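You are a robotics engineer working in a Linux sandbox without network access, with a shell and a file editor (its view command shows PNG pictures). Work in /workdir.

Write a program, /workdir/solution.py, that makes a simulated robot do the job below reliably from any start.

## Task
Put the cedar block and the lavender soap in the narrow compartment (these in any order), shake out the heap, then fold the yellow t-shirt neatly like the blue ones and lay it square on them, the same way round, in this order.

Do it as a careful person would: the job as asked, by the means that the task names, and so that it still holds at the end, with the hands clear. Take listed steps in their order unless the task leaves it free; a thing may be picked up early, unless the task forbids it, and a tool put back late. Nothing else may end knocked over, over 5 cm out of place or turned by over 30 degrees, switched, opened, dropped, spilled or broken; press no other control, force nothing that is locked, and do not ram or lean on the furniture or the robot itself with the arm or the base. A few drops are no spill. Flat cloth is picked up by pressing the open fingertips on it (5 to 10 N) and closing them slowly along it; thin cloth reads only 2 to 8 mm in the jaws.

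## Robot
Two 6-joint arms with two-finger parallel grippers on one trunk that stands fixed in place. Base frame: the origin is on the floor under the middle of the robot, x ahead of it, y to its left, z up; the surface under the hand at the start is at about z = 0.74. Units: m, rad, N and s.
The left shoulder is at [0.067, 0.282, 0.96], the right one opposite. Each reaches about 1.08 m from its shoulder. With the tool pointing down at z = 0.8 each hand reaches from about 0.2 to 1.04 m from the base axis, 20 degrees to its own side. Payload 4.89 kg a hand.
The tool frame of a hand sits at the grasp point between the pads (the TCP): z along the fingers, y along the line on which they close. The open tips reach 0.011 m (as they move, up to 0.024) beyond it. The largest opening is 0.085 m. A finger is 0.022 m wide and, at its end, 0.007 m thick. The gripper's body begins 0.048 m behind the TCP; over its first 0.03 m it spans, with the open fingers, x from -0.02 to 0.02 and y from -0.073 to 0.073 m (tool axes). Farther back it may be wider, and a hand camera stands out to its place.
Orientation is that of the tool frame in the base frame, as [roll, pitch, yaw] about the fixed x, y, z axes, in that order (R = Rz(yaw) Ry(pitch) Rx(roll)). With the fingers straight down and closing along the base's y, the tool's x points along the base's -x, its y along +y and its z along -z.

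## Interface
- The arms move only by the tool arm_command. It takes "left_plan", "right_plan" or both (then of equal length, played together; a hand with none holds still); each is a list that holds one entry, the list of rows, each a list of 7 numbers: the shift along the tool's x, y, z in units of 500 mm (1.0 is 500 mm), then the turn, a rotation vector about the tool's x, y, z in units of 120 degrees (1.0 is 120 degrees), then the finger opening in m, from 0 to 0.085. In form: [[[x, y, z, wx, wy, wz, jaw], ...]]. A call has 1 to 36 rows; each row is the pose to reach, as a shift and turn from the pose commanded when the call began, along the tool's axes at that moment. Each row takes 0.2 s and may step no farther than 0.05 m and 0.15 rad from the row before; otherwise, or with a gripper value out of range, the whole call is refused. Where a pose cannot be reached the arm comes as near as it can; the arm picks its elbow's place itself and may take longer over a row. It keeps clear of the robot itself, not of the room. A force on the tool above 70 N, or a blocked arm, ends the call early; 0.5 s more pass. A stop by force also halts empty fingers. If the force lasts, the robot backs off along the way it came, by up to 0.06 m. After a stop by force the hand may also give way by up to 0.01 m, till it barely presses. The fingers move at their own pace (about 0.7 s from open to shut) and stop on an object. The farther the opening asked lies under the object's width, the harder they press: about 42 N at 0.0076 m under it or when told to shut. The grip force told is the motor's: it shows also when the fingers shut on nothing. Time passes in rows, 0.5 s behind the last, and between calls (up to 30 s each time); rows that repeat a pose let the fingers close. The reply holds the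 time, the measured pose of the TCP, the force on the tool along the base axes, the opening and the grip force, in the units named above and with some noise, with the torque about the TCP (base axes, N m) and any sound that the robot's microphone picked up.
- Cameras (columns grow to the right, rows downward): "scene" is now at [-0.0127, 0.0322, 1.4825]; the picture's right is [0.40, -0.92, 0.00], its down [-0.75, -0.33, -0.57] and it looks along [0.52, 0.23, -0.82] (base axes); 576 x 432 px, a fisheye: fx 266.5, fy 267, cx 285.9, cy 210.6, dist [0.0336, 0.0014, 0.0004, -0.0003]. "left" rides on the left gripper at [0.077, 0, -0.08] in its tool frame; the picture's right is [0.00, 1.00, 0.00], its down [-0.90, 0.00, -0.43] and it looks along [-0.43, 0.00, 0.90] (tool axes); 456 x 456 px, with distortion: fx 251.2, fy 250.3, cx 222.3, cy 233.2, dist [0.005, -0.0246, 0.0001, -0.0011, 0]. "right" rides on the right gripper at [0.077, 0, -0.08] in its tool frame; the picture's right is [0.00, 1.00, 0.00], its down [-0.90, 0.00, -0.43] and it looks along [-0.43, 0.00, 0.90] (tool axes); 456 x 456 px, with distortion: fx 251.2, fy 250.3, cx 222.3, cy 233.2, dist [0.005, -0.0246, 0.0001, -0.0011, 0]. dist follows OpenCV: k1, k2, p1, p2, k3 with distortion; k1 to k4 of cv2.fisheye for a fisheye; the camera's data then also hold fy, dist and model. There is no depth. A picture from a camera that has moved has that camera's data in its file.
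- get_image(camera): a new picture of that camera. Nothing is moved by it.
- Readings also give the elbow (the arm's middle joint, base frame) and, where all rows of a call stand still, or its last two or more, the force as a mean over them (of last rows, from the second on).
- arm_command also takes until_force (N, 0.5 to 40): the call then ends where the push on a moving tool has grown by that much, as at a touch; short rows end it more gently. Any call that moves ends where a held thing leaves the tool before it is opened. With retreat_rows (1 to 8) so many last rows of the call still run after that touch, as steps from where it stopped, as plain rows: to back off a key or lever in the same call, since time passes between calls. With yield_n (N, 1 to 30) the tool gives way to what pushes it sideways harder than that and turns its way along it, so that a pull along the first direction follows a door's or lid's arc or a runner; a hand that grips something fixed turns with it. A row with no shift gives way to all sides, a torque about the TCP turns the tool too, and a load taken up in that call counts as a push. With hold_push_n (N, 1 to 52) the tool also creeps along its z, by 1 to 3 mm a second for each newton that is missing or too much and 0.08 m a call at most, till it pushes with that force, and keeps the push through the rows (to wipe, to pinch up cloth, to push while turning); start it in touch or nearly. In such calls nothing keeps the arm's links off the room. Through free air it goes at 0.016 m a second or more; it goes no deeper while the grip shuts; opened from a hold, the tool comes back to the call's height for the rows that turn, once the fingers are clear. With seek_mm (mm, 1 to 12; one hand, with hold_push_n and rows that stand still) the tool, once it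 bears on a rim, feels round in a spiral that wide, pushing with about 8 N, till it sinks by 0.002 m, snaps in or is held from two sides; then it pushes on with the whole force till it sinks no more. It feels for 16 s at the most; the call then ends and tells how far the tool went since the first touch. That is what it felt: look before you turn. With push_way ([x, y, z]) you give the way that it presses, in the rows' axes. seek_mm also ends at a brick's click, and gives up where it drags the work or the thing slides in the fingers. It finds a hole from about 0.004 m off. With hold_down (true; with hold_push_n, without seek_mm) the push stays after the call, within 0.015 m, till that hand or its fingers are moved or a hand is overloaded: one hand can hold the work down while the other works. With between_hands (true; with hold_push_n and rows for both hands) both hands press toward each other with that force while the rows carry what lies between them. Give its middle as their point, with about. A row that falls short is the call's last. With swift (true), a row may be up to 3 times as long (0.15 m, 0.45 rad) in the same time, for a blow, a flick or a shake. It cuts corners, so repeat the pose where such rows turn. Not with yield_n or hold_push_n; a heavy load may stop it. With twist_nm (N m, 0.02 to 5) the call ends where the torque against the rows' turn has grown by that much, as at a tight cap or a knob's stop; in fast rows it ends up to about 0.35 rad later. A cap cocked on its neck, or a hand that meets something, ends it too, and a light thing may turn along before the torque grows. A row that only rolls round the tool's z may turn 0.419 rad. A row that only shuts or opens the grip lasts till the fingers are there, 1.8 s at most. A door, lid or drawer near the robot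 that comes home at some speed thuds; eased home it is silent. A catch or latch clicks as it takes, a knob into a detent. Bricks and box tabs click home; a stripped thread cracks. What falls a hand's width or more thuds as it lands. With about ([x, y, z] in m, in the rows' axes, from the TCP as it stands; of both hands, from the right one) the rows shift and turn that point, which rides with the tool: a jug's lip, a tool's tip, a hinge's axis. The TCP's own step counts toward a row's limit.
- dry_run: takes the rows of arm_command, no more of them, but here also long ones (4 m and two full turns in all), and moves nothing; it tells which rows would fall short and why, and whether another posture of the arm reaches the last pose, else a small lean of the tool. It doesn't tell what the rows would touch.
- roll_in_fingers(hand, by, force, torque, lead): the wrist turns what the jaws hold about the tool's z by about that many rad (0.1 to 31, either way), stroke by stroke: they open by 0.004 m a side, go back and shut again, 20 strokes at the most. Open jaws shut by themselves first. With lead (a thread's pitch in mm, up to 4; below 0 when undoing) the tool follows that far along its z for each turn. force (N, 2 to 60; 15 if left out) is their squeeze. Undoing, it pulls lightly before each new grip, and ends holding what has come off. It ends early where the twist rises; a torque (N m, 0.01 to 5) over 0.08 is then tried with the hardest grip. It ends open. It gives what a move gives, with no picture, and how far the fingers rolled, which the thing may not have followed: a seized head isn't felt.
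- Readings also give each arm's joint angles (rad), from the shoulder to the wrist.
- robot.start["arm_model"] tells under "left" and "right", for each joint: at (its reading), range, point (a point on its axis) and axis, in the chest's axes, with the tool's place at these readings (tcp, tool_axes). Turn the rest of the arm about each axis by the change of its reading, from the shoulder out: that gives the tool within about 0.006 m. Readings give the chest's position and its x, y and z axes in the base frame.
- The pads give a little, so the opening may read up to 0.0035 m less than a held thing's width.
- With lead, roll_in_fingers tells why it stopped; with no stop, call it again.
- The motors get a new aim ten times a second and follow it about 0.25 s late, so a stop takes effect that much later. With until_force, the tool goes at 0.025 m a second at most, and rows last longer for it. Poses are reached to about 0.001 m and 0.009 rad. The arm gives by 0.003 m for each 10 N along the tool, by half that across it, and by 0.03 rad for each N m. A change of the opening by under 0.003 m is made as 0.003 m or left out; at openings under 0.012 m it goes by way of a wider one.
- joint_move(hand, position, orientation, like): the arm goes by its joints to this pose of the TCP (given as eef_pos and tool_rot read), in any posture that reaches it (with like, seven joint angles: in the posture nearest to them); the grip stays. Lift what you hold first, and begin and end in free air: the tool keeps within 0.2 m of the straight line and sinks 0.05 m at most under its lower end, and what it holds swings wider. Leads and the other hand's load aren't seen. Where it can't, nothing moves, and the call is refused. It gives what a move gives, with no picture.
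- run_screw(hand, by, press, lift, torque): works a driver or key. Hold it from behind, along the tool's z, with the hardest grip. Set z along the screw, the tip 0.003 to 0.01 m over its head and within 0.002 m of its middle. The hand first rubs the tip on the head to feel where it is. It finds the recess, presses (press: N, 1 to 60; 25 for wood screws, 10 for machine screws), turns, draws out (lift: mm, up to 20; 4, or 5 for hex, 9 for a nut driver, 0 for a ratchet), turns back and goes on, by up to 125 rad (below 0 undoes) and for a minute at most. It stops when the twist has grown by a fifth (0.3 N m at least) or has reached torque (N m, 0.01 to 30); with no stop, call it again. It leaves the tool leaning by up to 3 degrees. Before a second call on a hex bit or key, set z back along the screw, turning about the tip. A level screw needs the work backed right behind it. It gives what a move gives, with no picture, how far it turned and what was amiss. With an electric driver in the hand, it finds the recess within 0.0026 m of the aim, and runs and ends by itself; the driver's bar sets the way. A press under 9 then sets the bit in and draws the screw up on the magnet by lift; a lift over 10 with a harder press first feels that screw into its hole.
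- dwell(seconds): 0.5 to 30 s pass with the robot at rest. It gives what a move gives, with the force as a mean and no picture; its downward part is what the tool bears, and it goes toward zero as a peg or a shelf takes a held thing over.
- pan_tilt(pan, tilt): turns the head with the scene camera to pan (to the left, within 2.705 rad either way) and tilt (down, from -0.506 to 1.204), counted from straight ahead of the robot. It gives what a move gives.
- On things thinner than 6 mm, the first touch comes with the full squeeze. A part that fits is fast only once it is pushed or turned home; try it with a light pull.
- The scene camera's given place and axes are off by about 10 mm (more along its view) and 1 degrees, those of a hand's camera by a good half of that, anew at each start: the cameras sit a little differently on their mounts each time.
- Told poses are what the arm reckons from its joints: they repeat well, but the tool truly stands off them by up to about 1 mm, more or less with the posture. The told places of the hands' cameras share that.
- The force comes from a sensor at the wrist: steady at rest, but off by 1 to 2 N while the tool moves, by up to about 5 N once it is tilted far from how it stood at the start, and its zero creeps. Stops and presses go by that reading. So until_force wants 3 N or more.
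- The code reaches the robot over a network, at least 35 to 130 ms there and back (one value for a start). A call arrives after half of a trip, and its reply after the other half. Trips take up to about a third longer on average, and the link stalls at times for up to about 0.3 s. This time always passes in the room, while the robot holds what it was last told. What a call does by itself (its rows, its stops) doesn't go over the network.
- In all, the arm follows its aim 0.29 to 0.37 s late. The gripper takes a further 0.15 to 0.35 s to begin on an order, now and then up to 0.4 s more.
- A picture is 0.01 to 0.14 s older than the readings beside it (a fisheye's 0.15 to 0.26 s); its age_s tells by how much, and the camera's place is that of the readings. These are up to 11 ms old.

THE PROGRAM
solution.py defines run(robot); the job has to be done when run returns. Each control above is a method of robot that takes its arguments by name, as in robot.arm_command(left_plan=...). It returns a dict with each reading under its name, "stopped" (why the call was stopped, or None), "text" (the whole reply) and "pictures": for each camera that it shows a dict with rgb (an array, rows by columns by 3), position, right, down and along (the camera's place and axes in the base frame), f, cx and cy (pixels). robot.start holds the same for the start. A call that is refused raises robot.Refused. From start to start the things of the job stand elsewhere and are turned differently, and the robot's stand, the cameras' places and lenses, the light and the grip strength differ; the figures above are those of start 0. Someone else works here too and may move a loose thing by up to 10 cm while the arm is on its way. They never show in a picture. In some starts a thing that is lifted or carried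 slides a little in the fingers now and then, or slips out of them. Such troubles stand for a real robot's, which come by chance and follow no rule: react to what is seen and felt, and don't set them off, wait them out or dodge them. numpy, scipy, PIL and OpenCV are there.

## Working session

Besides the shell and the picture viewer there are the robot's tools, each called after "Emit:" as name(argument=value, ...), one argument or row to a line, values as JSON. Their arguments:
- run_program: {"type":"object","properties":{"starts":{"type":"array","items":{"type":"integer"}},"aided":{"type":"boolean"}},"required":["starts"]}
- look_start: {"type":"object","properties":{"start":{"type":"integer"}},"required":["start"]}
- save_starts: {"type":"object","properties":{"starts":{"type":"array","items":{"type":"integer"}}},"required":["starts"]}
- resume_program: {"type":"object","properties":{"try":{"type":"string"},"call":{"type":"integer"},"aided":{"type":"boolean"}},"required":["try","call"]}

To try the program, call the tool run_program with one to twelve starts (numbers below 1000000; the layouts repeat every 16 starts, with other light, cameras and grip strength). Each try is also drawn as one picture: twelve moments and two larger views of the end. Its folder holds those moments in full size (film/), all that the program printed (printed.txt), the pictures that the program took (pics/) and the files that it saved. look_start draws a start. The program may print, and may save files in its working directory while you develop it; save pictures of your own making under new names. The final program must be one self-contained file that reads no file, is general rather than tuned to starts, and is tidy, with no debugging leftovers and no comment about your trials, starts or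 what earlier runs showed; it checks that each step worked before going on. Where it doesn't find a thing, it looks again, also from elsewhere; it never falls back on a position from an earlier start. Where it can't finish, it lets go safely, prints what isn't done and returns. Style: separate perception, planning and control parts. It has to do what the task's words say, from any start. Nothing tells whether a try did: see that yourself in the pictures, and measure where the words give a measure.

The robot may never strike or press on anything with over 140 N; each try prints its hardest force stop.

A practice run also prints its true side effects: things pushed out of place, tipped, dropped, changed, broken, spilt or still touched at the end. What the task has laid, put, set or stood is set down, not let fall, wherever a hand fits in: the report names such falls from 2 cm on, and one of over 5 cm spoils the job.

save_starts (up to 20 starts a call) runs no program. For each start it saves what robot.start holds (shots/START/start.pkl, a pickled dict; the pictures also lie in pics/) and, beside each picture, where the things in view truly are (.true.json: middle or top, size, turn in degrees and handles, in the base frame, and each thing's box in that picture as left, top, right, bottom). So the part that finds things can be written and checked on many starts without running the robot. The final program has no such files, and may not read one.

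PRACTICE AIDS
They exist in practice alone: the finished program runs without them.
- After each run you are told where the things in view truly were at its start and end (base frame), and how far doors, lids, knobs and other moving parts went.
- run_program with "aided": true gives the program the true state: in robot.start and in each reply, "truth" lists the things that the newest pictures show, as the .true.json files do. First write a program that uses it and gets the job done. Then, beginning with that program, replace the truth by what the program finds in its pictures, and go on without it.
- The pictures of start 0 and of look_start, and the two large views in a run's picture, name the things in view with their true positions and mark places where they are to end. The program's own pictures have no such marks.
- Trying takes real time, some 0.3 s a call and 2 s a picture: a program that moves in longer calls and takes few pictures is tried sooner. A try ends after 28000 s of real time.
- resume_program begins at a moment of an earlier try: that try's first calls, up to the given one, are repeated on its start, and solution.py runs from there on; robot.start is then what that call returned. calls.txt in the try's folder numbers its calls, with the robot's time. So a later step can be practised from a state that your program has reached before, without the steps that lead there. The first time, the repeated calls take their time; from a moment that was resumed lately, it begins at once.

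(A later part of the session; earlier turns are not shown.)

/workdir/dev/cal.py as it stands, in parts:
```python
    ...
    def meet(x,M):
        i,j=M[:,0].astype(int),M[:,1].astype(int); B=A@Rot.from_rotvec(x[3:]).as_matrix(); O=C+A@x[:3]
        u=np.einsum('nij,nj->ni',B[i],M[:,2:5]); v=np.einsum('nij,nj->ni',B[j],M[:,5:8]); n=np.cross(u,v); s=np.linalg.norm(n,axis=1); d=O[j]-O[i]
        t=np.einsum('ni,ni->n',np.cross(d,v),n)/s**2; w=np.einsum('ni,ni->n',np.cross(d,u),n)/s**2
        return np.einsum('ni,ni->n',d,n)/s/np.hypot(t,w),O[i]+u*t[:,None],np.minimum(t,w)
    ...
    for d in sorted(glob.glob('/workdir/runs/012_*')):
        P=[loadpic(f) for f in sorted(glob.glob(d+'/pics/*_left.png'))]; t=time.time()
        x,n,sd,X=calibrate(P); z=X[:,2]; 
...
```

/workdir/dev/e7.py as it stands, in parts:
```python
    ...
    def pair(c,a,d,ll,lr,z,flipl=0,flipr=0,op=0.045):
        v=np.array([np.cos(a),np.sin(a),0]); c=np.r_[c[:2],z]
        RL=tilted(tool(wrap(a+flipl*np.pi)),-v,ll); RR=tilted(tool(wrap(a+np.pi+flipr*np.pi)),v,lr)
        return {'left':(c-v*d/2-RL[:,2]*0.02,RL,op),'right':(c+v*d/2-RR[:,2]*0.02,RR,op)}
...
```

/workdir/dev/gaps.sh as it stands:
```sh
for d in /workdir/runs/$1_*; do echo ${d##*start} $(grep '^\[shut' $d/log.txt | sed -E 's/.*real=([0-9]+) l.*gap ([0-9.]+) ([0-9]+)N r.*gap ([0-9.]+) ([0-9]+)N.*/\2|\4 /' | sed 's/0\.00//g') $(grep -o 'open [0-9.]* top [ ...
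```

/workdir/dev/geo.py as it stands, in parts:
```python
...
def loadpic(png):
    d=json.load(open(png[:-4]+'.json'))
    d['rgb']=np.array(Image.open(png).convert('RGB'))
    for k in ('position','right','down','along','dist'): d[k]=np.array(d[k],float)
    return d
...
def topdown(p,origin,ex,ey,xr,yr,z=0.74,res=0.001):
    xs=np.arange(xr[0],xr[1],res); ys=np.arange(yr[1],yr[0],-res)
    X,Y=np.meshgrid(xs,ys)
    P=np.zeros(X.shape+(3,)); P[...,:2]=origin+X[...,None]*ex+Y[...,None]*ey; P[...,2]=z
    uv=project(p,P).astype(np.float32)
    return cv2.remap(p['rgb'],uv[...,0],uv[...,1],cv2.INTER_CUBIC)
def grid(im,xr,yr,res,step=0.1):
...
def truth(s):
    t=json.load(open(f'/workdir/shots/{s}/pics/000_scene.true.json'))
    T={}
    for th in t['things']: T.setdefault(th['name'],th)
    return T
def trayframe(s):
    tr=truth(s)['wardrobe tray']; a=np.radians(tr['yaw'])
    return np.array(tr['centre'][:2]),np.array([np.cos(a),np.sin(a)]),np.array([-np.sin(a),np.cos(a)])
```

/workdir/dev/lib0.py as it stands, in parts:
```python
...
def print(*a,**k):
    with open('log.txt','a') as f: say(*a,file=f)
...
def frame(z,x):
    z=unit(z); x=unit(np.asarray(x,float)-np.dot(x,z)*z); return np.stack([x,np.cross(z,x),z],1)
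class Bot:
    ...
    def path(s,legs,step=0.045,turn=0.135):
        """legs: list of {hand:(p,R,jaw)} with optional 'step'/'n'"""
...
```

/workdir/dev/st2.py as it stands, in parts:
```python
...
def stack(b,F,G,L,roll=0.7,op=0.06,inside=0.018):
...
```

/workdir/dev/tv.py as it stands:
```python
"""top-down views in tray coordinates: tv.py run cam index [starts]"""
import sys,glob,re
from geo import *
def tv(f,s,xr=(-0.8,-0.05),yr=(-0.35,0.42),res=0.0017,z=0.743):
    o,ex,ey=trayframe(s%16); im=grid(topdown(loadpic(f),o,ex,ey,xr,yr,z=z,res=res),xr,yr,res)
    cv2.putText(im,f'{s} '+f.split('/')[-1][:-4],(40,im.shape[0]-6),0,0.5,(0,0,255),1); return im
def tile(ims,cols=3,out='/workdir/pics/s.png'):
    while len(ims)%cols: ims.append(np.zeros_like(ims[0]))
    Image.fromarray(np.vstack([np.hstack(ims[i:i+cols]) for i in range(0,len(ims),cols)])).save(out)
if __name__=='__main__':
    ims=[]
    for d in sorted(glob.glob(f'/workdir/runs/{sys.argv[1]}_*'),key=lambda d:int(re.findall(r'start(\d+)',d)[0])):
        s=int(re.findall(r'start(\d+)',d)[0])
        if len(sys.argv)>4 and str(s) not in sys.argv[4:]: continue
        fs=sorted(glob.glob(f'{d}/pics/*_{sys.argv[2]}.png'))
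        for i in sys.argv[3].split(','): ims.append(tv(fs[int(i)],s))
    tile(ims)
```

View /workdir/pics/s.png

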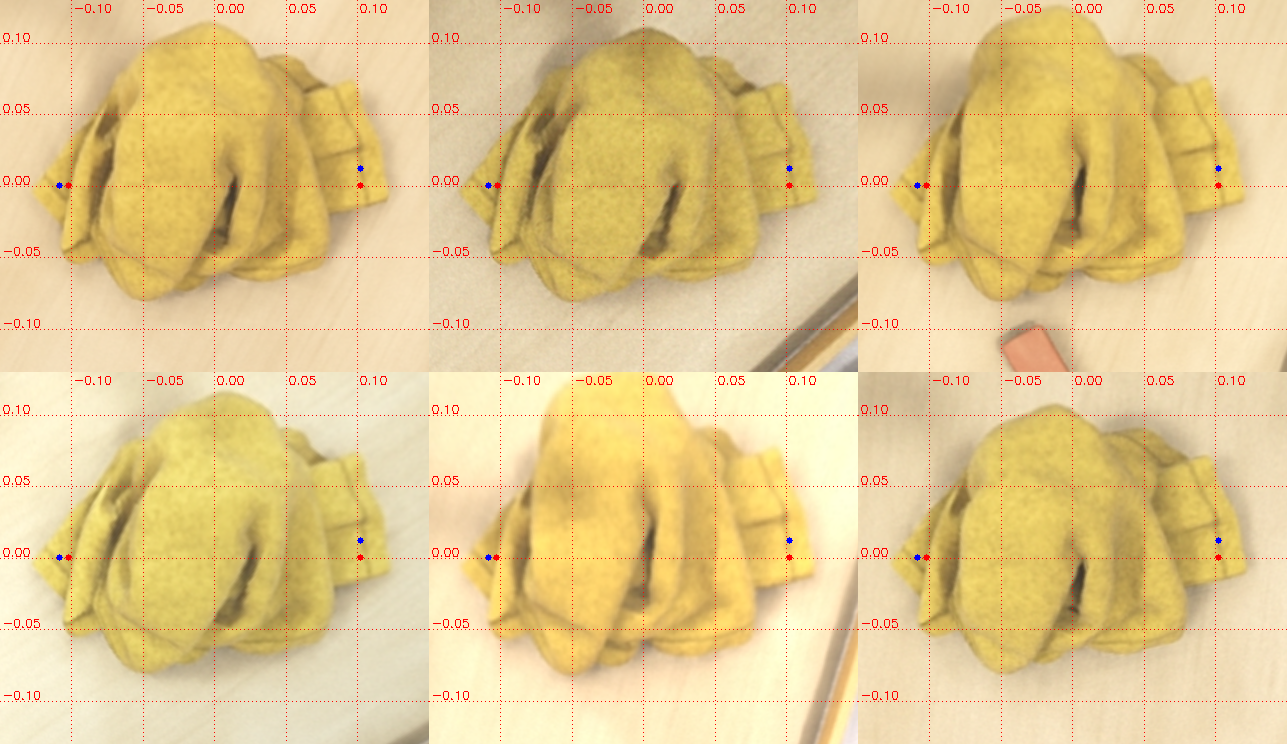

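```bash
cd /workdir/dev; cat > /tmp/a.py <<'E'
import sys,glob,re; sys.path.insert(0,'/workdir/dev')
from geo import *
from tv import tile
ims=[]
for s in (0,1,2,4,5,7,8,10,11,13,14,15):
    d=f'/workdir/runs/011_start{s}'; o,ex,ey=trayframe(s)
    fs=[f for f in sorted(glob.glob(d+'/pics/*_left.png')) if json.load(open(f[:-4]+'.json'))['position'][2]>1.1 and not f.endswith('000_left.png')]
    if not fs: continue
    f=fs[0]; xr=(-0.66,-0.12); yr=(-0.24,0.36); res=0.0017
    im=grid(topdown(loadpic(f),o,ex,ey,xr,yr,z=0.746,res=res),xr,yr,res)
    l=[l for l in open(d+'/log.txt') if 'shirt [' in l]
    if l:
        oc=np.array([[float(v) for v in m.split(',')] for m in re.findall(r'array\(\[(.*?)\]\)',l[0])])
        hem,sl,sr=oc[0],oc[3],oc[2]; ac=(sr-sl)[:2]; ac/=np.linalg.norm(ac); up=np.array([ac[1],-ac[0]])
        for q,c in [(q[:2],(255,0,0)) for q in oc]+[(hem[:2]+0.008*ac+0.03*up,(0,0,255)),(sl[:2]+0.03*ac-0.036*up,(0,0,255))]:
            cv2.circle(im,(int((q[0]-xr[0])/res),int((yr[1]-q[1])/res)),3,c,-1)
    cv2.putText(im,str(s),(50,40),0,0.7,(0,0,255),2); ims.append(im)
tile(ims,4)
E
python /tmp/a.py
```

```text
(no output)
```

View /workdir/pics/s.png

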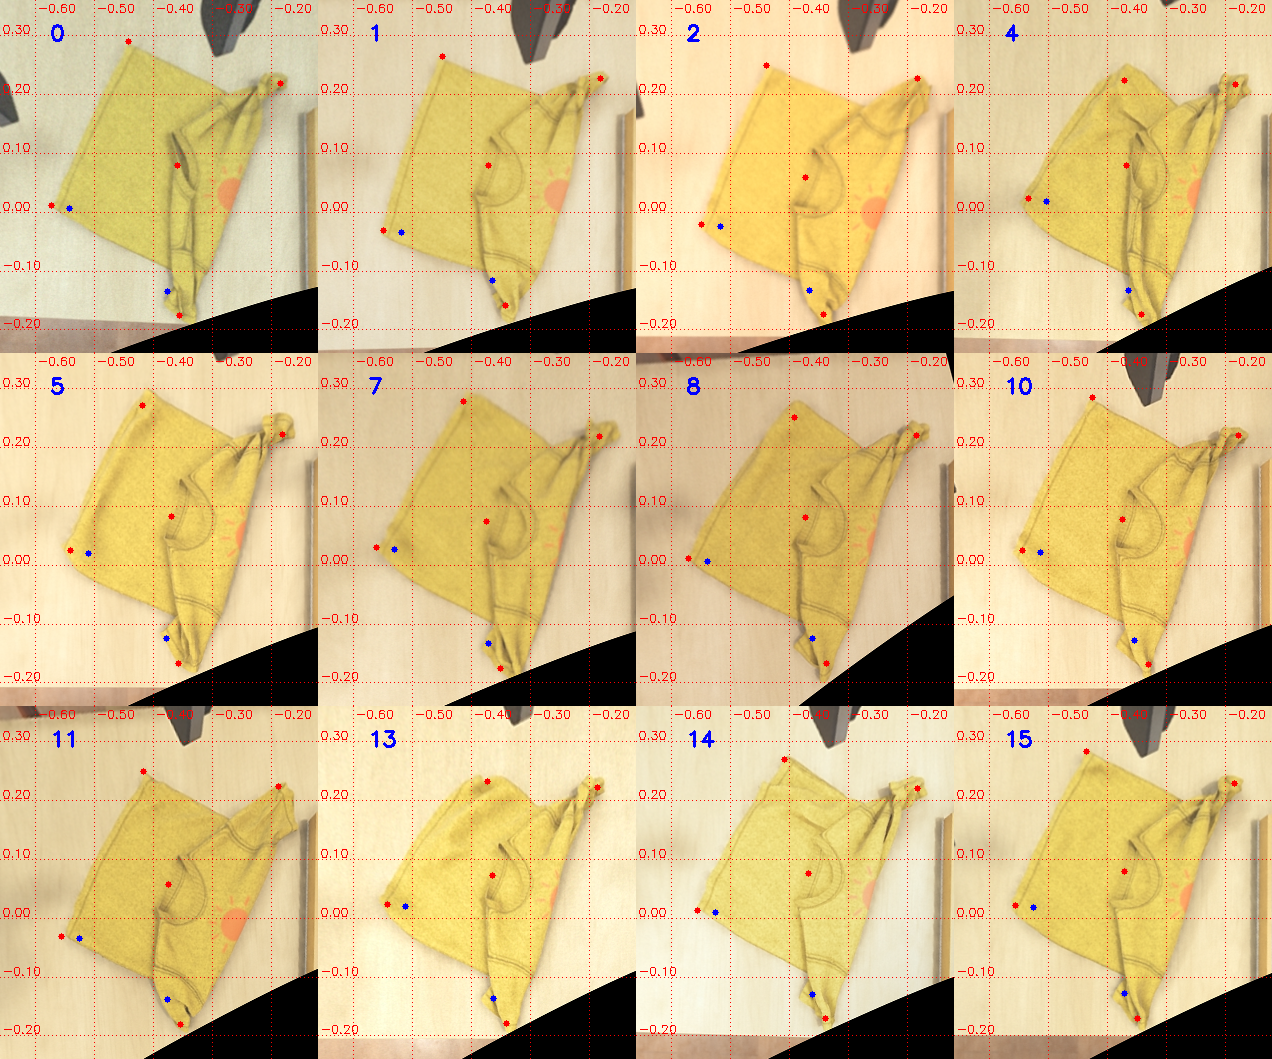

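```bash
mkdir -p /workdir/src; cd /workdir/src; cat > a_head.py <<'E'
"""Stows two blocks in a tray, then shakes out a t-shirt, folds it and lays it on the pile.

The parts: geometry, perception (pictures to places), planning (places to hand poses),
control (hand poses to robot calls) and the job, which strings them together and checks each step.
Units are m, rad and N.
"""
import itertools
from collections import namedtuple

import cv2
import numpy as np
from scipy.optimize import least_squares
from scipy.spatial.transform import Rotation

HANDS = ("left", "right")
UP = np.array([0.0, 0.0, 1.0])

TABLE = 0.74            # height of the table top
TRAY_FLOOR = 0.745
TRAY_RIM = 0.77
TRAY_WALL = 0.01        # thickness
PILE_TOP = 0.787
BLOCK_HEIGHT = 0.02
HALF_BODY = 0.16        # half the width of the t-shirt's body
TRIES = 4               # at each step


class Trouble(Exception):
    """A step cannot go on as planned."""


# ---------------------------------------------------------------------------------------------
# Geometry
# ---------------------------------------------------------------------------------------------

def unit(vector):
    return np.asarray(vector, float) / np.linalg.norm(vector)


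def wrap(angle, period=2 * np.pi):
    return (angle + period / 2) % period - period / 2


def level(heading):
    """The level unit vector with this heading."""
    return np.array([np.cos(heading), np.sin(heading), 0.0])


def heading_of(vector):
    return np.arctan2(vector[1], vector[0])


def at_height(point, z):
    return np.array([point[0], point[1], z])


def turn(vector):
    """The matrix of a rotation vector."""
    return Rotation.from_rotvec(vector).as_matrix()


def angle_between(axes, other):
    return np.arccos(np.clip((np.sum(axes * other) - 1) / 2, -1, 1))


class Frame:
    """Level axes on the table; with a size, also the rectangle round their origin."""

    def __init__(self, origin, angle, size=(0.0, 0.0)):
        self.origin = at_height(origin, 0.0)
        self.angle = wrap(angle)
        self.ex, self.ey = level(angle), level(angle + np.pi / 2)
        self.size = np.array(size, float)

    def at(self, x=0.0, y=0.0, z=TABLE):
        x, y = np.asarray(x)[..., None], np.asarray(y)[..., None]
        return self.origin + x * self.ex + y * self.ey + z * UP

    def local(self, points):
        return (np.asarray(points)[..., :2] - self.origin[:2]) @ np.array([self.ex[:2], self.ey[:2]]).T

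    def shifted(self, x, y, angle=0.0):
        return Frame(self.at(x, y), self.angle + angle, self.size)

    def distance(self, points):
        """Distance from the rectangle's outline, negative inside."""
        beyond = np.abs(self.local(points)) - self.size / 2
        return np.linalg.norm(np.maximum(beyond, 0), axis=-1) + np.minimum(beyond.max(axis=-1), 0)

    def corners(self):
        x, y = self.size / 2
        return self.at([-x, x, x, -x], [-y, -y, y, y])


BASE = Frame((0.0, 0.0), 0.0)


E
cat > b_see.py <<'E'
# ---------------------------------------------------------------------------------------------
# Perception
# ---------------------------------------------------------------------------------------------

# Tests on a pixel's red/green and blue/green ratios, each relative to that of the table top.
COLOURS = {
    "yellow": lambda red, blue: (blue < 0.395 * (1 + red)) & (red < 1.17),
    "print": lambda red, blue: (red > 1.22) & (blue < 1.05),
    "blue": lambda red, blue: (red < 0.87) & (blue > 1.14),
    "not wood": lambda red, blue: blue > 1.09,
    "cedar block": lambda red, blue: (red > 1.19) & (blue < 1.12),
    "lavender soap": lambda red, blue: (red * blue > 1.24) & (blue > 1.2) & (red > 0.94),
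}


def camera_axes(picture):
    return np.array([picture["right"], picture["down"], picture["along"]], float).T


def feature_rays(picture):
    """Directions in camera axes, and descriptors, of a hand camera's keypoints."""
    grey = cv2.createCLAHE(3.0, (6, 6)).apply(cv2.cvtColor(picture["rgb"], cv2.COLOR_RGB2GRAY))
    sift = cv2.SIFT_create(1500, contrastThreshold=0.015, enable_precise_upscale=True)
    keys, descriptors = sift.detectAndCompute(grey, None)
    lens = np.array([[picture["f"], 0, picture["cx"]], [0, picture["fy"], picture["cy"]], [0, 0, 1]])
    pixels = np.array([key.pt for key in keys]).reshape(-1, 1, 2)
    flat = cv2.undistortPoints(pixels, lens, np.array(picture["dist"], float)).reshape(-1, 2)
    rays = np.c_[flat, np.ones(len(flat))]
    return rays / np.linalg.norm(rays, axis=1, keepdims=True), descriptors


def calibrate(pictures):
    """The shift and turn of a hand camera on its mount that make matched rays meet."""
    features = [feature_rays(picture) for picture in pictures]
    pairs, rays = [], []
    for i, j in itertools.combinations(range(len(pictures)), 2):
        for best, second in cv2.BFMatcher().knnMatch(features[i][1], features[j][1], k=2):
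            if best.distance < 0.78 * second.distance:
                pairs.append((i, j))
                rays.append((features[i][0][best.queryIdx], features[j][0][best.trainIdx]))
    rays = np.array(rays)
    axes = np.array([camera_axes(picture) for picture in pictures])[np.array(pairs)]
    places = np.array([picture["position"] for picture in pictures])[np.array(pairs)]

    def misses(mount):
        """The angle by which the two rays of each match miss, and how far ahead they cross."""
        first, second = np.einsum("nkij,nkj->kni", axes @ turn(mount[3:]), rays)
        baseline = np.diff(places + axes @ mount[:3], axis=1)[:, 0]
        normal = np.cross(first, second)
        sine = np.linalg.norm(normal, axis=1) + 1e-9
        ranges = [np.sum(np.cross(baseline, ray) * normal, axis=1) / sine ** 2 for ray in (second, first)]
        return np.sum(baseline * normal, axis=1) / sine / (np.hypot(*ranges) + 1e-9), np.minimum(*ranges)

    mount, spread = np.zeros(6), np.array([0.004] * 3 + [0.007] * 3)
    for gate in (0.04, 0.012, 0.005):
        miss, ahead = misses(mount)
        good = (np.abs(miss) < gate) & (ahead > 0.15) & (ahead < 2)
        mount = least_squares(lambda m: np.r_[misses(m)[0][good] / 0.002, m / spread], mount,
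                              loss="soft_l1", x_scale=spread).x
    return mount


class View:
    """A picture with its camera's corrected place and the table's colour in it."""

    def __init__(self, picture, mount=np.zeros(6)):
        self.picture = picture
        self.position = picture["position"] + camera_axes(picture) @ mount[:3]
        self.axes = camera_axes(picture) @ turn(mount[3:])
        red, green, blue = picture["rgb"].reshape(-1, 3).T + 1.0
        ratios = np.stack([red / green, blue / green], axis=1)
        wood = np.all(np.abs(ratios - (1.08, 0.82)) < (0.1, 0.08), axis=1) & (green > 120) & (red < 253)
        self.balance = np.median(ratios[wood], axis=0) if wood.sum() > 500 else np.array([1.08, 0.82])

    def project(self, points):
        x, y, z = np.moveaxis((points - self.position) @ self.axes, -1, 0)
        k = self.picture["dist"]
        if self.picture["model"] == "fisheye":
            radius = np.hypot(x, y) + 1e-12
            angle = np.arctan2(radius, z)
            scale = angle * np.polyval([k[3], k[2], k[1], k[0], 1], angle ** 2) / radius
            u, v = x * scale, y * scale
        else:
            x, y = x / np.maximum(z, 1e-4), y / np.maximum(z, 1e-4)
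            square = np.minimum(x * x + y * y, 2.5)
            scale = np.polyval([k[4], k[1], k[0], 1], square)
            u = x * scale + 2 * k[2] * x * y + k[3] * (square + 2 * x * x)
            v = y * scale + 2 * k[3] * x * y + k[2] * (square + 2 * y * y)
        return self.picture["f"] * u + self.picture["cx"], self.picture["fy"] * v + self.picture["cy"]

    def colours(self, points):
        """The colours seen at a grid of points; black outside the picture."""
        columns, rows = (np.clip(pixel, -9, 9999).astype(np.float32) for pixel in self.project(points))
        seen = cv2.remap(self.picture["rgb"], columns, rows, cv2.INTER_LINEAR)
        return cv2.GaussianBlur(seen.astype(float), (0, 0), 0.8)

    def shows(self, colour, points):
        red, green, blue = np.moveaxis(self.colours(points) + 1, -1, 0)
        return COLOURS[colour](red / green / self.balance[0], blue / green / self.balance[1]) & (green > 55)


class Grid:
    """A level raster, to see a part of the table as from straight above."""

    def __init__(self, frame, xs, ys, pitch=0.002):
        self.x, self.y = np.meshgrid(np.arange(*xs, pitch), np.arange(*ys, pitch))
        self.frame, self.pitch = frame, pitch

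    def points(self, z):
        return self.frame.at(self.x, self.y, z)

    def mask(self, views, colour, heights):
        """The cells that have this colour in all of the views and at all of the heights."""
        return np.all([view.shows(colour, self.points(z)) for view in views for z in heights], axis=0)

    def blobs(self, mask, thinnest=0.006):
        """The mask's patches with their holes filled, largest first."""
        brush = np.ones((round(thinnest / self.pitch) | 1,) * 2, np.uint8)
        mask = cv2.morphologyEx(mask.astype(np.uint8), cv2.MORPH_OPEN, brush)
        contours = cv2.findContours(mask, cv2.RETR_EXTERNAL, cv2.CHAIN_APPROX_NONE)[0]
        flat = self.points(TABLE)
        return [Blob(flat[cv2.drawContours(np.zeros_like(mask), [contour], 0, 1, -1) > 0],
                     flat[contour[:, 0, 1], contour[:, 0, 0]], self.pitch)
                for contour in sorted(contours, key=cv2.contourArea, reverse=True)[:12]]


class Blob:
    """A patch of one colour: its cells and its outline, in the base frame."""

    def __init__(self, cells, outline, pitch):
        self.cells, self.outline, self.pitch = cells, outline, pitch
        self.area = len(cells) * pitch ** 2
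        self.middle = cells.mean(axis=0)

    def box(self):
        """The smallest rectangle round it, x along its length."""
        centre, size, degrees = cv2.minAreaRect(self.outline[:, :2].astype(np.float32))
        angle = np.radians(degrees + 90 * (size[1] > size[0]))
        return Frame(centre, angle, np.sort(size)[::-1] + self.pitch / 2)

    def hull(self):
        """Indices of the outline's convex corners, in the outline's order."""
        return np.sort(cv2.convexHull(self.outline[:, :2].astype(np.float32), returnPoints=False)[:, 0])

    def extreme(self, direction):
        return self.outline[np.argmax(self.outline @ direction)]

    def inside(self, point, depth):
        """The cell nearest to the point that lies at least so deep inside the outline."""
        cells = self.cells[np.argsort(np.linalg.norm(self.cells - point, axis=1))]
        for cell in cells:
            if np.linalg.norm(self.outline - cell, axis=1).min() >= depth:
                return cell
        raise Trouble("the cloth is too narrow to take")


def find_roughly(view):
    """Middles of the yellow heap and of the blue pile beside it, from the head camera."""
    grid = Grid(BASE, (0.2, 1.15), (-0.6, 0.6), 0.004)
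    heaps = [blob for blob in grid.blobs(grid.mask([view], "yellow", [TRAY_RIM]), 0.03) if blob.area > 0.012]
    piles = [blob for blob in grid.blobs(grid.mask([view], "blue", [PILE_TOP]), 0.03) if 0.025 < blob.area < 0.08]
    if not heaps or not piles:
        return None
    return heaps[0].middle, min(piles, key=lambda blob: np.linalg.norm(blob.middle - heaps[0].middle)).middle


def find_pile(view, near):
    """The top shirt of the blue pile, y toward its collar."""
    grid = Grid(Frame(near, 0.0), (-0.25, 0.25), (-0.25, 0.25), 0.001)
    boxes = [blob.box() for blob in grid.blobs(grid.mask([view], "blue", [PILE_TOP - 0.004]), 0.011)]
    if not boxes or not (0.15 < boxes[0].size[1] and boxes[0].size[0] < 0.28):
        return None
    pile = Frame(boxes[0].origin, boxes[0].angle - np.pi / 2, boxes[0].size[::-1])
    top = Grid(pile, (-0.05, 0.05), (0.022 - pile.size[1] / 2, pile.size[1] / 2 - 0.022))
    shade = np.log(view.colours(top.points(PILE_TOP))[..., 1] + 1)
    seams = (shade - cv2.GaussianBlur(shade, (0, 0), 3)) ** 2
    collar_ahead = seams[top.y > 0.04].mean() > seams[top.y < -0.04].mean()
    return pile if collar_ahead else pile.shifted(0, 0, np.pi)


def find_tray(view, pile):
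    """The tray's outer rectangle, y from the narrow compartment to the wide one, and the narrow one."""
    grid = Grid(pile, (-0.25, 0.25), (-0.28, 0.28), 0.001)
    floors = grid.blobs(grid.mask([view], "not wood", [TRAY_FLOOR]), 0.011)
    wide = [blob for blob in floors if blob.area > 0.04 and pile.distance(blob.middle) < 0]
    narrow = [blob for blob in floors if 0.2 < blob.box().size[0] < 0.3 and 0.03 < blob.box().size[1] < 0.08]
    if not wide or not narrow:
        return None
    floor = Blob(wide[0].cells, np.vstack([wide[0].outline, narrow[0].outline]), grid.pitch).box()
    angle = floor.angle + np.pi * ((wide[0].middle - narrow[0].middle) @ floor.ex < 0) - np.pi / 2
    tray = Frame(floor.origin, angle, floor.size[::-1] + 2 * TRAY_WALL)
    # The divider hides a strip of the narrow floor; its top edge shows where that floor ends.
    seen_to = np.percentile(tray.local(narrow[0].outline)[:, 1], 80)
    eye = tray.local(view.position)[1]
    ends = seen_to + max(eye - seen_to, 0) * (TRAY_RIM - TRAY_FLOOR) / (view.position[2] - TRAY_FLOOR)
    begins = -floor.size[0] / 2
    return tray, Frame(tray.at(0, (begins + ends) / 2), angle, (floor.size[1], ends - begins))


def find_table_edge(view, tray):
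    """Axes on the table's near edge: x along it, zero at the tray's middle, and y into the table."""
    grid = Grid(tray, (-0.62, -0.16), (-0.36, -0.13))
    green = view.colours(grid.points(TABLE))[..., 1]
    rise = np.clip(green[2:] - green[:-2], 0, 20) * (cv2.erode(green, np.ones((9, 9)))[1:-1] > 80)
    xs, columns = grid.x[0], np.arange(green.shape[1])

    def strength(line):
        rows = np.round((np.polyval(line, xs) - grid.y[1, 0]) / grid.pitch).astype(int)
        return rise[np.clip(rows, 0, len(rise) - 1), columns].mean()

    line = max(itertools.product(np.arange(-0.14, 0.14, 0.005), np.arange(-0.3, -0.15, 0.002)), key=strength)
    return tray.shifted(0, line[1], np.arctan(line[0])) if strength(line) > 5 else None


def find_block(view, name, edge, near, reach, floor=TABLE):
    """The footprint of a block that lies on the given height within reach of a point."""
    grid = Grid(Frame(near, 0.0), (-reach, reach), (-reach, reach), 0.001)
    mask = grid.mask([view], name, [floor + 0.003, floor + BLOCK_HEIGHT - 0.002])
    mask &= edge.local(grid.points(TABLE))[..., 1] > 0.004
    mask = cv2.morphologyEx(mask.astype(np.uint8), cv2.MORPH_CLOSE, np.ones((7, 7)))
    for blob in grid.blobs(mask, 0.008):
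        box = blob.box()
        if 0.038 < box.size[0] < 0.07 and 0.016 < box.size[1] < 0.048 and blob.area > 0.65 * box.size.prod():
            return box
    return None


def find_shirt(views, edge, tray):
    """The yellow shirt on the table. Several views from different sides trim off what stands high."""
    grid = Grid(edge, (-0.74, -0.1), (-0.04, 0.6))
    mask = grid.mask(views, "yellow", [TABLE + 0.005]) & (tray.distance(grid.points(TABLE)) > 0.004)
    blobs = grid.blobs(mask)
    return blobs[0] if blobs and blobs[0].area > 0.012 else None


def heap_ends(heap):
    """The two ends that stick out of the heap farthest from each other, the left one first."""
    corners = heap.outline[heap.hull()]
    ends = max(itertools.combinations(corners, 2), key=lambda pair: np.linalg.norm(pair[0] - pair[1]))
    return sorted(ends, key=lambda point: -point[1])


def near_side_marks(shirt, across):
    """The near hem corner, armpit and sleeve tip of a shirt that lies along the table's edge."""
    toward_collar = np.cross(across, UP)
    corner = np.argmax(shirt.outline @ -(toward_collar + 0.5 * across))
    tip = np.argmax(shirt.outline @ -across)
    side = np.roll(shirt.outline, -corner, axis=0)
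    count = (tip - corner) % len(side)
    side = side[:count + 1] if count < len(side) / 2 else np.vstack([side[:1], side[:count - 1:-1]])
    armpit = side[np.argmax(side @ np.cross(UP, side[-1] - side[0]))]
    return side[0], armpit, side[-1]


class Outline:
    """A shirt that lies with its collar toward the tray, in its own axes: x from the hem, y across.

    The axis runs from the middle of the hem to the middle of the neck. Where only one side edge is
    still unfolded (-1 near, 1 far), the middle of the hem is reckoned from that one.
    """

    def __init__(self, blob, edge, unfolded=0):
        self.blob = blob
        self.place(edge)
        for _ in range(4):
            stations = np.linspace(0.04, 0.2, 17)
            slopes = {side: self.slope(stations, [self.side(x, side) for x in stations]) for side in (-1, 1)}
            self.place(self.frame.shifted(0, 0, slopes.get(unfolded, np.mean(list(slopes.values())))))
        near, far = (np.median([self.side(x, side) for x in stations[:6]]) for side in (-1, 1))
        hem = self.frame.at(0, {-1: near + HALF_BODY, 0: (near + far) / 2, 1: far - HALF_BODY}[unfolded])
        self.neck = self.find_neck()
        axis = self.frame.angle if self.neck is None else heading_of(self.neck - hem)
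        self.place(Frame(hem, axis))
        self.length = self.x.max()

    def place(self, frame):
        """Take these axes, moved along their x to the hem."""
        x, y = frame.local(self.blob.cells).T
        lanes = np.linspace(*np.percentile(y[x < x.min() + 0.15], [15, 85]), 15)
        hem = np.median([x[np.abs(y - lane) < 0.003].min(initial=1.0) for lane in lanes])
        self.frame, self.x, self.y = frame.shifted(hem, 0), x - hem, y

    @staticmethod
    def slope(xs, ys):
        return np.median([(ys[j] - ys[i]) / (xs[j] - xs[i]) for i in range(len(xs)) for j in range(i + 5, len(xs))])

    def side(self, x, side):
        """The y of the near (-1) or far (1) edge."""
        band = side * self.y[np.abs(self.x - x) < 0.004]
        if not len(band):
            raise Trouble("the shirt is shorter than it should be")
        return side * band.max()

    def width(self, x):
        return self.side(x, 1) - self.side(x, -1)

    def find_neck(self):
        """The point between the two tips of the neckline, if they show at the outline's end."""
        corners = self.blob.outline[self.blob.hull()]
        for first, second in zip(corners, np.roll(corners, -1, axis=0)):
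            middle, chord = (first + second) / 2, second - first
            if (0.075 < abs(chord @ self.frame.ey) < 0.14 and abs(chord @ self.frame.ex) < 0.04
                    and self.frame.local(middle)[0] > self.x.max() - 0.02
                    and np.linalg.norm(self.blob.outline - middle, axis=1).min() > 0.006):
                return middle
        return None


E
cat > /tmp/p.py <<'E'
import sys,glob,pickle,time; sys.path.insert(0,'/workdir/dev')
import geo
exec(open('/workdir/src/a_head.py').read()+open('/workdir/src/b_see.py').read())
np.set_printoptions(precision=1,suppress=True,linewidth=200)
from lib0 import things
EDGE=[(-0.194, -0.055), (-0.232, 0.02), (-0.216, -0.01), (-0.226, 0.05), (-0.216, -0.02), (-0.208, 0.0), (-0.206, -0.06), (-0.236, 0.02), (-0.256, 0.055), (-0.218, 0.03), (-0.216, 0.005), (-0.252, 0.065), (-0.228, -0.01), (-0.214, -0.01), (-0.212, -0.04), (-0.208, -0.02)]
def err(f,c,yaw,per=360): 
    if f is None: return 'NONE'
    return '%s %.1f° %s'%(-f.local(np.array(c))*1000,wrap(np.degrees(f.angle)-yaw,per),f.size*1000)
for d in sorted(glob.glob('/workdir/runs/012_*')):
    s=int(d[-2:]); T=geo.truth(s%16)
    r=find_roughly(View(geo.loadpic(d+'/pics/000_scene.png')))
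    P=[geo.loadpic(f) for f in sorted(glob.glob(d+'/pics/*_left.png'))]; m=calibrate(P); V=[View(p,m) for p in P]
    print(s,'rough',(r[0]-T['yellow t-shirt']['centre'])[:2]*1000,(r[1]-T['folded blue t-shirt']['centre'])[:2]*1000)
    for i in (3,4):
        pile=find_pile(V[i],r[1]); t=find_tray(V[i],pile)
        print('   pile',err(pile,T['folded blue t-shirt']['centre'],T['folded blue t-shirt']['yaw']),*(('tray',err(t[0],T['wardrobe tray']['centre'],T['wardrobe tray']['yaw']),'comp',err(t[1],T['narrow compartment']['top'],T['narrow compartment']['yaw'])) if t else ('NO TRAY',)))
        if t: tray=t[0]
    edge=find_table_edge(V[1],tray); e=EDGE[s%16]
    y=T['yellow t-shirt']; sr,sl=np.array(y['own_corners'][2]),np.array(y['own_corners'][3]); H=Frame((sr+sl)/2,heading_of(sr-sl))
    heap=find_shirt([V[7],V[8]],edge,tray); a,b=heap_ends(heap)
    print('   edge',edge.local(tray.at(-0.4,e[0]))[1].round(3),round(wrap(edge.angle-tray.angle)-e[1],3),'heap',H.local(a)*1000,H.local(b)*1000,H.local(heap.inside(a,0.013))*1000,H.local(heap.inside(b,0.017))*1000)
    for n in ('cedar block','lavender soap'):
        print('   ',n[:4],*[err(find_block(V[i],n,edge,tray.at(-0.25,-0.1),0.25),T[n]['centre'],T[n]['yaw'],180) for i in (1,6)],sep=' | ')
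E
python /tmp/p.py
```

```text
16 rough [8.668 4.553] [ 0.194 11.556]
   pile [-0.388 -1.919] 0.3° [179.079 215.519] tray [ 0.117 -0.303] 0.5° [275.043 345.148] comp [ 0.529 -0.641] 0.5° [255.043  53.912]
   pile [ 0.665 -1.167] 1.2° [178.343 216.754] tray [ 0.501 -0.053] 0.4° [274.668 345.826] comp [ 0.735 -0.538] 0.4° [254.668  54.294]
   edge -0.004 -0.01 heap [-126.182   -1.568] [120.913  -1.801] [-108.311   -2.362] [100.719   7.154]
    | ceda | [-1.254  0.02 ] 0.4° [49.5   31.346] | [-0.639  0.136] 0.4° [49.5   31.269]
    | lave | [-0.89   0.265] -1.0° [53.13  34.698] | [-0.638 -0.081] 0.0° [52.817 34.829]
17 rough [-11.494   6.343] [-22.969  15.948]
   pile [-0.692 -1.709] 1.0° [178.691 216.168] tray [-2.193  0.284] -0.2° [278.736 345.429] comp [-2.163 -1.005] -0.2° [258.736  54.091]
   pile [-0.692 -1.709] 1.0° [178.691 216.168] tray [-0.855  0.318] -0.2° [275.932 346.235] comp [-0.885 -1.314] -0.2° [255.932  54.209]
   edge -0.004 0.01 heap [-128.369   -4.814] [119.968  -4.117] [-111.236   -3.252] [99.253  8.002]
    | ceda | [0.452 0.496] 0.6° [49.189 31.867] | [ 0.413 -0.19 ] -0.0° [49.796 31.513]
    | lave | [0.448 0.667] 0.0° [53.361 34.693] | [1.263 0.388] -0.6° [53.136 34.184]
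18 rough [-17.365  -1.616] [-25.378   4.365]
   pile [-0.695 -2.721] -0.1° [179.6   215.732] tray [ 0.392 -0.796] -0.1° [276.611 347.189] comp [-0.443 -1.732] -0.1° [256.611  55.204]
   pile [-0.389 -2.299] -0.1° [178.945 216.281] tray [ 0.921 -0.068] 0.1° [275.384 346.378] comp [ 0.509 -0.842] 0.1° [255.384  54.713]
   edge -0.002 0.0 heap [-126.953   -6.723] [121.179  -2.416] [-109.85    -4.863] [100.24    3.024]
    | ceda | [-0.304  0.549] -0.8° [49.922 31.882] | [-0.118  0.585] 0.7° [49.921 32.271]
    | lave | [-0.899  1.178] -0.1° [52.702 36.058] | [-0.282  0.98 ] -0.1° [52.652 35.268]
20 rough [-12.283  20.183] [-26.493  28.46 ]
   pile [-1.437 -2.701] 0.3° [178.584 214.748] tray [-0.806 -0.849] -0.3° [274.698 344.936] comp [-0.568 -0.503] -0.3° [254.698  54.084]
   pile [-0.442 -2.181] 0.7° [178.565 215.841] tray [ 0.113 -0.7  ] -0.4° [274.585 345.846] comp [ 0.165 -0.771] -0.4° [254.585  54.16 ]
   edge -0.004 0.005 heap [-127.326   -4.263] [119.289  -3.334] [-109.49    -2.899] [98.918  4.975]
    | ceda | [-1.006 -0.915] -0.3° [48.405 31.755] | [-0.505 -0.388] -0.2° [49.27  31.478]
    | lave | [-0.336 -0.61 ] -0.7° [53.604 34.849] | [ 6.386 -0.285] -0.7° [40.768 34.14 ]
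21 rough [ 30.098 -42.307] [ -0.416 -24.37 ]
   pile [-1.597 -1.87 ] -0.2° [179.711 216.456] tray [-1.884 -0.249] 0.1° [278.149 346.709] comp [-0.968 -1.296] 0.1° [258.149  54.502]
   pile [-1.282 -1.732] 0.3° [179.474 216.926] tray [-1.433 -0.477] 0.1° [276.549 346.941] comp [-0.379 -1.704] 0.1° [256.549  54.376]
   edge 0.006 -0.01 heap [-127.76    -6.178] [118.895   0.256] [-110.739   -4.664] [99.086  3.664]
    | ceda | [1.487 0.517] -0.4° [48.269 31.654] | [ 1.526 -0.214] -0.4° [49.115 31.115]
    | lave | [-0.055  0.85 ] 0.8° [53.483 36.043] | [0.378 1.178] 0.4° [53.19 35.32]
23 rough [ 8.122 25.126] [-10.383  27.773]
   pile [-2.021 -4.225] 0.4° [178.435 214.564] tray [-2.163 -1.568] 0.4° [276.981 344.375] comp [-2.774 -1.548] 0.4° [256.981  54.3  ]
   pile [-1.337 -4.   ] 0.0° [177.984 214.753] tray [-0.467 -1.474] 0.4° [273.903 344.365] comp [-1.097 -1.627] 0.4° [253.903  53.944]
   edge -0.002 -0.01 heap [-126.494   -5.991] [119.078  -2.161] [-109.481   -4.39 ] [97.845  3.6  ]
    | ceda | [-1.515  0.809] -0.4° [49.165 31.227] | [-1.047  1.022] 0.1° [48.735 31.185]
    | lave | [ 0.554 -0.732] -0.2° [52.103 35.559] | [ 0.555 -1.388] -0.2° [51.578 35.034]
24 rough [17.444  1.42 ] [-1.865  8.922]
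   pile [-0.778 -1.45 ] 1.6° [177.946 216.401] tray [-3.585  0.292] 0.2° [280.665 346.3  ] comp [-2.502 -0.859] 0.2° [260.665  54.577]
   pile [-1.615 -1.713] 0.1° [178.995 215.768] tray [-0.966  0.079] 0.2° [275.212 345.857] comp [ 0.113 -0.954] 0.2° [255.212  54.37 ]
   edge 0.002 0.005 heap [-127.998   -5.276] [118.876  -6.288] [-109.228   -3.36 ] [97.338  4.299]
    | ceda | [ 0.443 -0.107] 0.7° [49.333 31.879] | [0.639 0.285] 0.7° [49.725 31.879]
    | lave | [0.559 0.555] -0.8° [52.558 35.356] | [0.632 0.8  ] -0.3° [52.54  35.127]
26 rough [-16.497   8.938] [-20.489  20.053]
   pile [ 0.24  -2.535] -0.2° [179.628 217.007] tray [-1.058 -0.3  ] -0.1° [280.359 346.804] comp [-1.889 -1.377] -0.1° [260.359  54.536]
   pile [ 0.964 -1.602] 1.2° [179.26  218.865] tray [ 0.757 -0.356] 0.0° [276.865 347.324] comp [ 0.082 -1.598] 0.0° [256.865  54.725]
   edge -0.002 -0.01 heap [-126.263   -4.864] [120.621   0.45 ] [-107.891   -3.286] [100.798   3.102]
    | ceda | [-2.885 -0.35 ] -0.2° [49.154 30.461] | [-0.947 -0.027] 0.2° [49.063 31.388]
    | lave | [-2.195  0.808] -0.3° [53.718 34.667] | [-0.646 -0.303] -0.5° [53.452 34.696]
27 rough [-11.045   2.273] [-18.394  16.084]
   pile [-0.605 -1.075] 0.2° [178.672 216.678] tray [-0.064  0.208] -0.1° [274.437 344.62 ] comp [-0.066  0.227] -0.1° [254.437  53.475]
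   pile [-0.218 -0.656] 0.6° [178.466 216.75 ] tray [-0.024  0.189] -0.0° [274.215 345.581] comp [ 0.145 -0.015] -0.0° [254.215  53.992]
   edge 0.0 0.015 heap [-126.281   -2.669] [122.267  -4.561] [-109.08    -3.009] [102.196   3.51 ]
    | ceda | [-0.951 -0.198] 0.5° [49.079 31.395] | [-0.619 -0.771] 0.6° [49.202 31.877]
    | lave | [-0.541  0.811] -0.3° [52.364 35.169] | [-0.818  0.117] -0.3° [52.364 34.891]
29 rough [-16.995   5.238] [-32.573  14.044]
   pile [-0.608 -2.514] 1.1° [179.287 217.66 ] tray [-1.275 -0.405] 0.1° [277.658 346.237] comp [-1.075 -1.702] 0.1° [257.658  54.943]
   pile [-1.761 -3.448] -0.6° [179.249 216.603] tray [-0.488 -0.642] 0.2° [274.829 345.579] comp [-0.133 -1.842] 0.2° [254.829  54.479]
   edge 0.0 0.0 heap [-125.882   -6.689] [118.233  -3.889] [-108.819   -5.773] [97.249  2.72 ]
    | ceda | [ 1.568 -1.043] -0.0° [48.523 31.608] | [ 1.325 -0.744] -0.3° [48.62  31.179]
    | lave | [-0.448  1.247] 0.0° [54.947 35.148] | NONE
30 rough [-13.497  -8.497] [-25.606  -2.718]
   pile [-0.882 -1.436] -0.3° [179.74  215.977] tray [-2.183  1.147] 0.2° [279.349 346.159] comp [-2.257 -0.261] 0.2° [259.349  54.582]
   pile [-0.58  -0.924] 0.1° [179.616 217.04 ] tray [-0.608  1.066] 0.2° [276.333 346.442] comp [-0.508 -0.39 ] 0.2° [256.333  54.77 ]
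   edge -0.002 0.015 heap [-126.387   -5.154] [119.683  -2.023] [-110.028   -3.06 ] [98.304  4.532]
    | ceda | [-1.24  -0.839] 0.3° [48.938 30.713] | [-0.805 -0.826] -0.5° [48.859 31.654]
    | lave | [-0.156 -0.634] -1.0° [53.533 33.734] | [-0.136 -0.793] 0.5° [53.534 33.959]
31 rough [  0.273 -10.366] [-11.715   1.754]
   pile [-1.216 -0.135] 1.6° [178.958 218.514] tray [-2.811  1.742] 0.4° [281.32  348.675] comp [-3.307 -0.789] 0.4° [261.32   54.898]
   pile [-2.187 -0.598] 0.3° [180.029 216.916] tray [-0.871  1.51 ] 0.5° [277.275 348.008] comp [-1.011 -0.665] 0.5° [257.275  54.944]
   edge -0.004 0.01 heap [-128.271   -3.971] [118.859  -2.334] [-110.409   -3.011] [98.682  6.434]
    | ceda | [-0.771 -0.162] 0.2° [48.583 31.227] | [-0.563 -0.577] 0.2° [49.497 31.393]
    | lave | [-0.252 -1.024] -1.0° [52.826 35.855] | [-0.252 -1.378] -1.0° [52.826 35.148]
```

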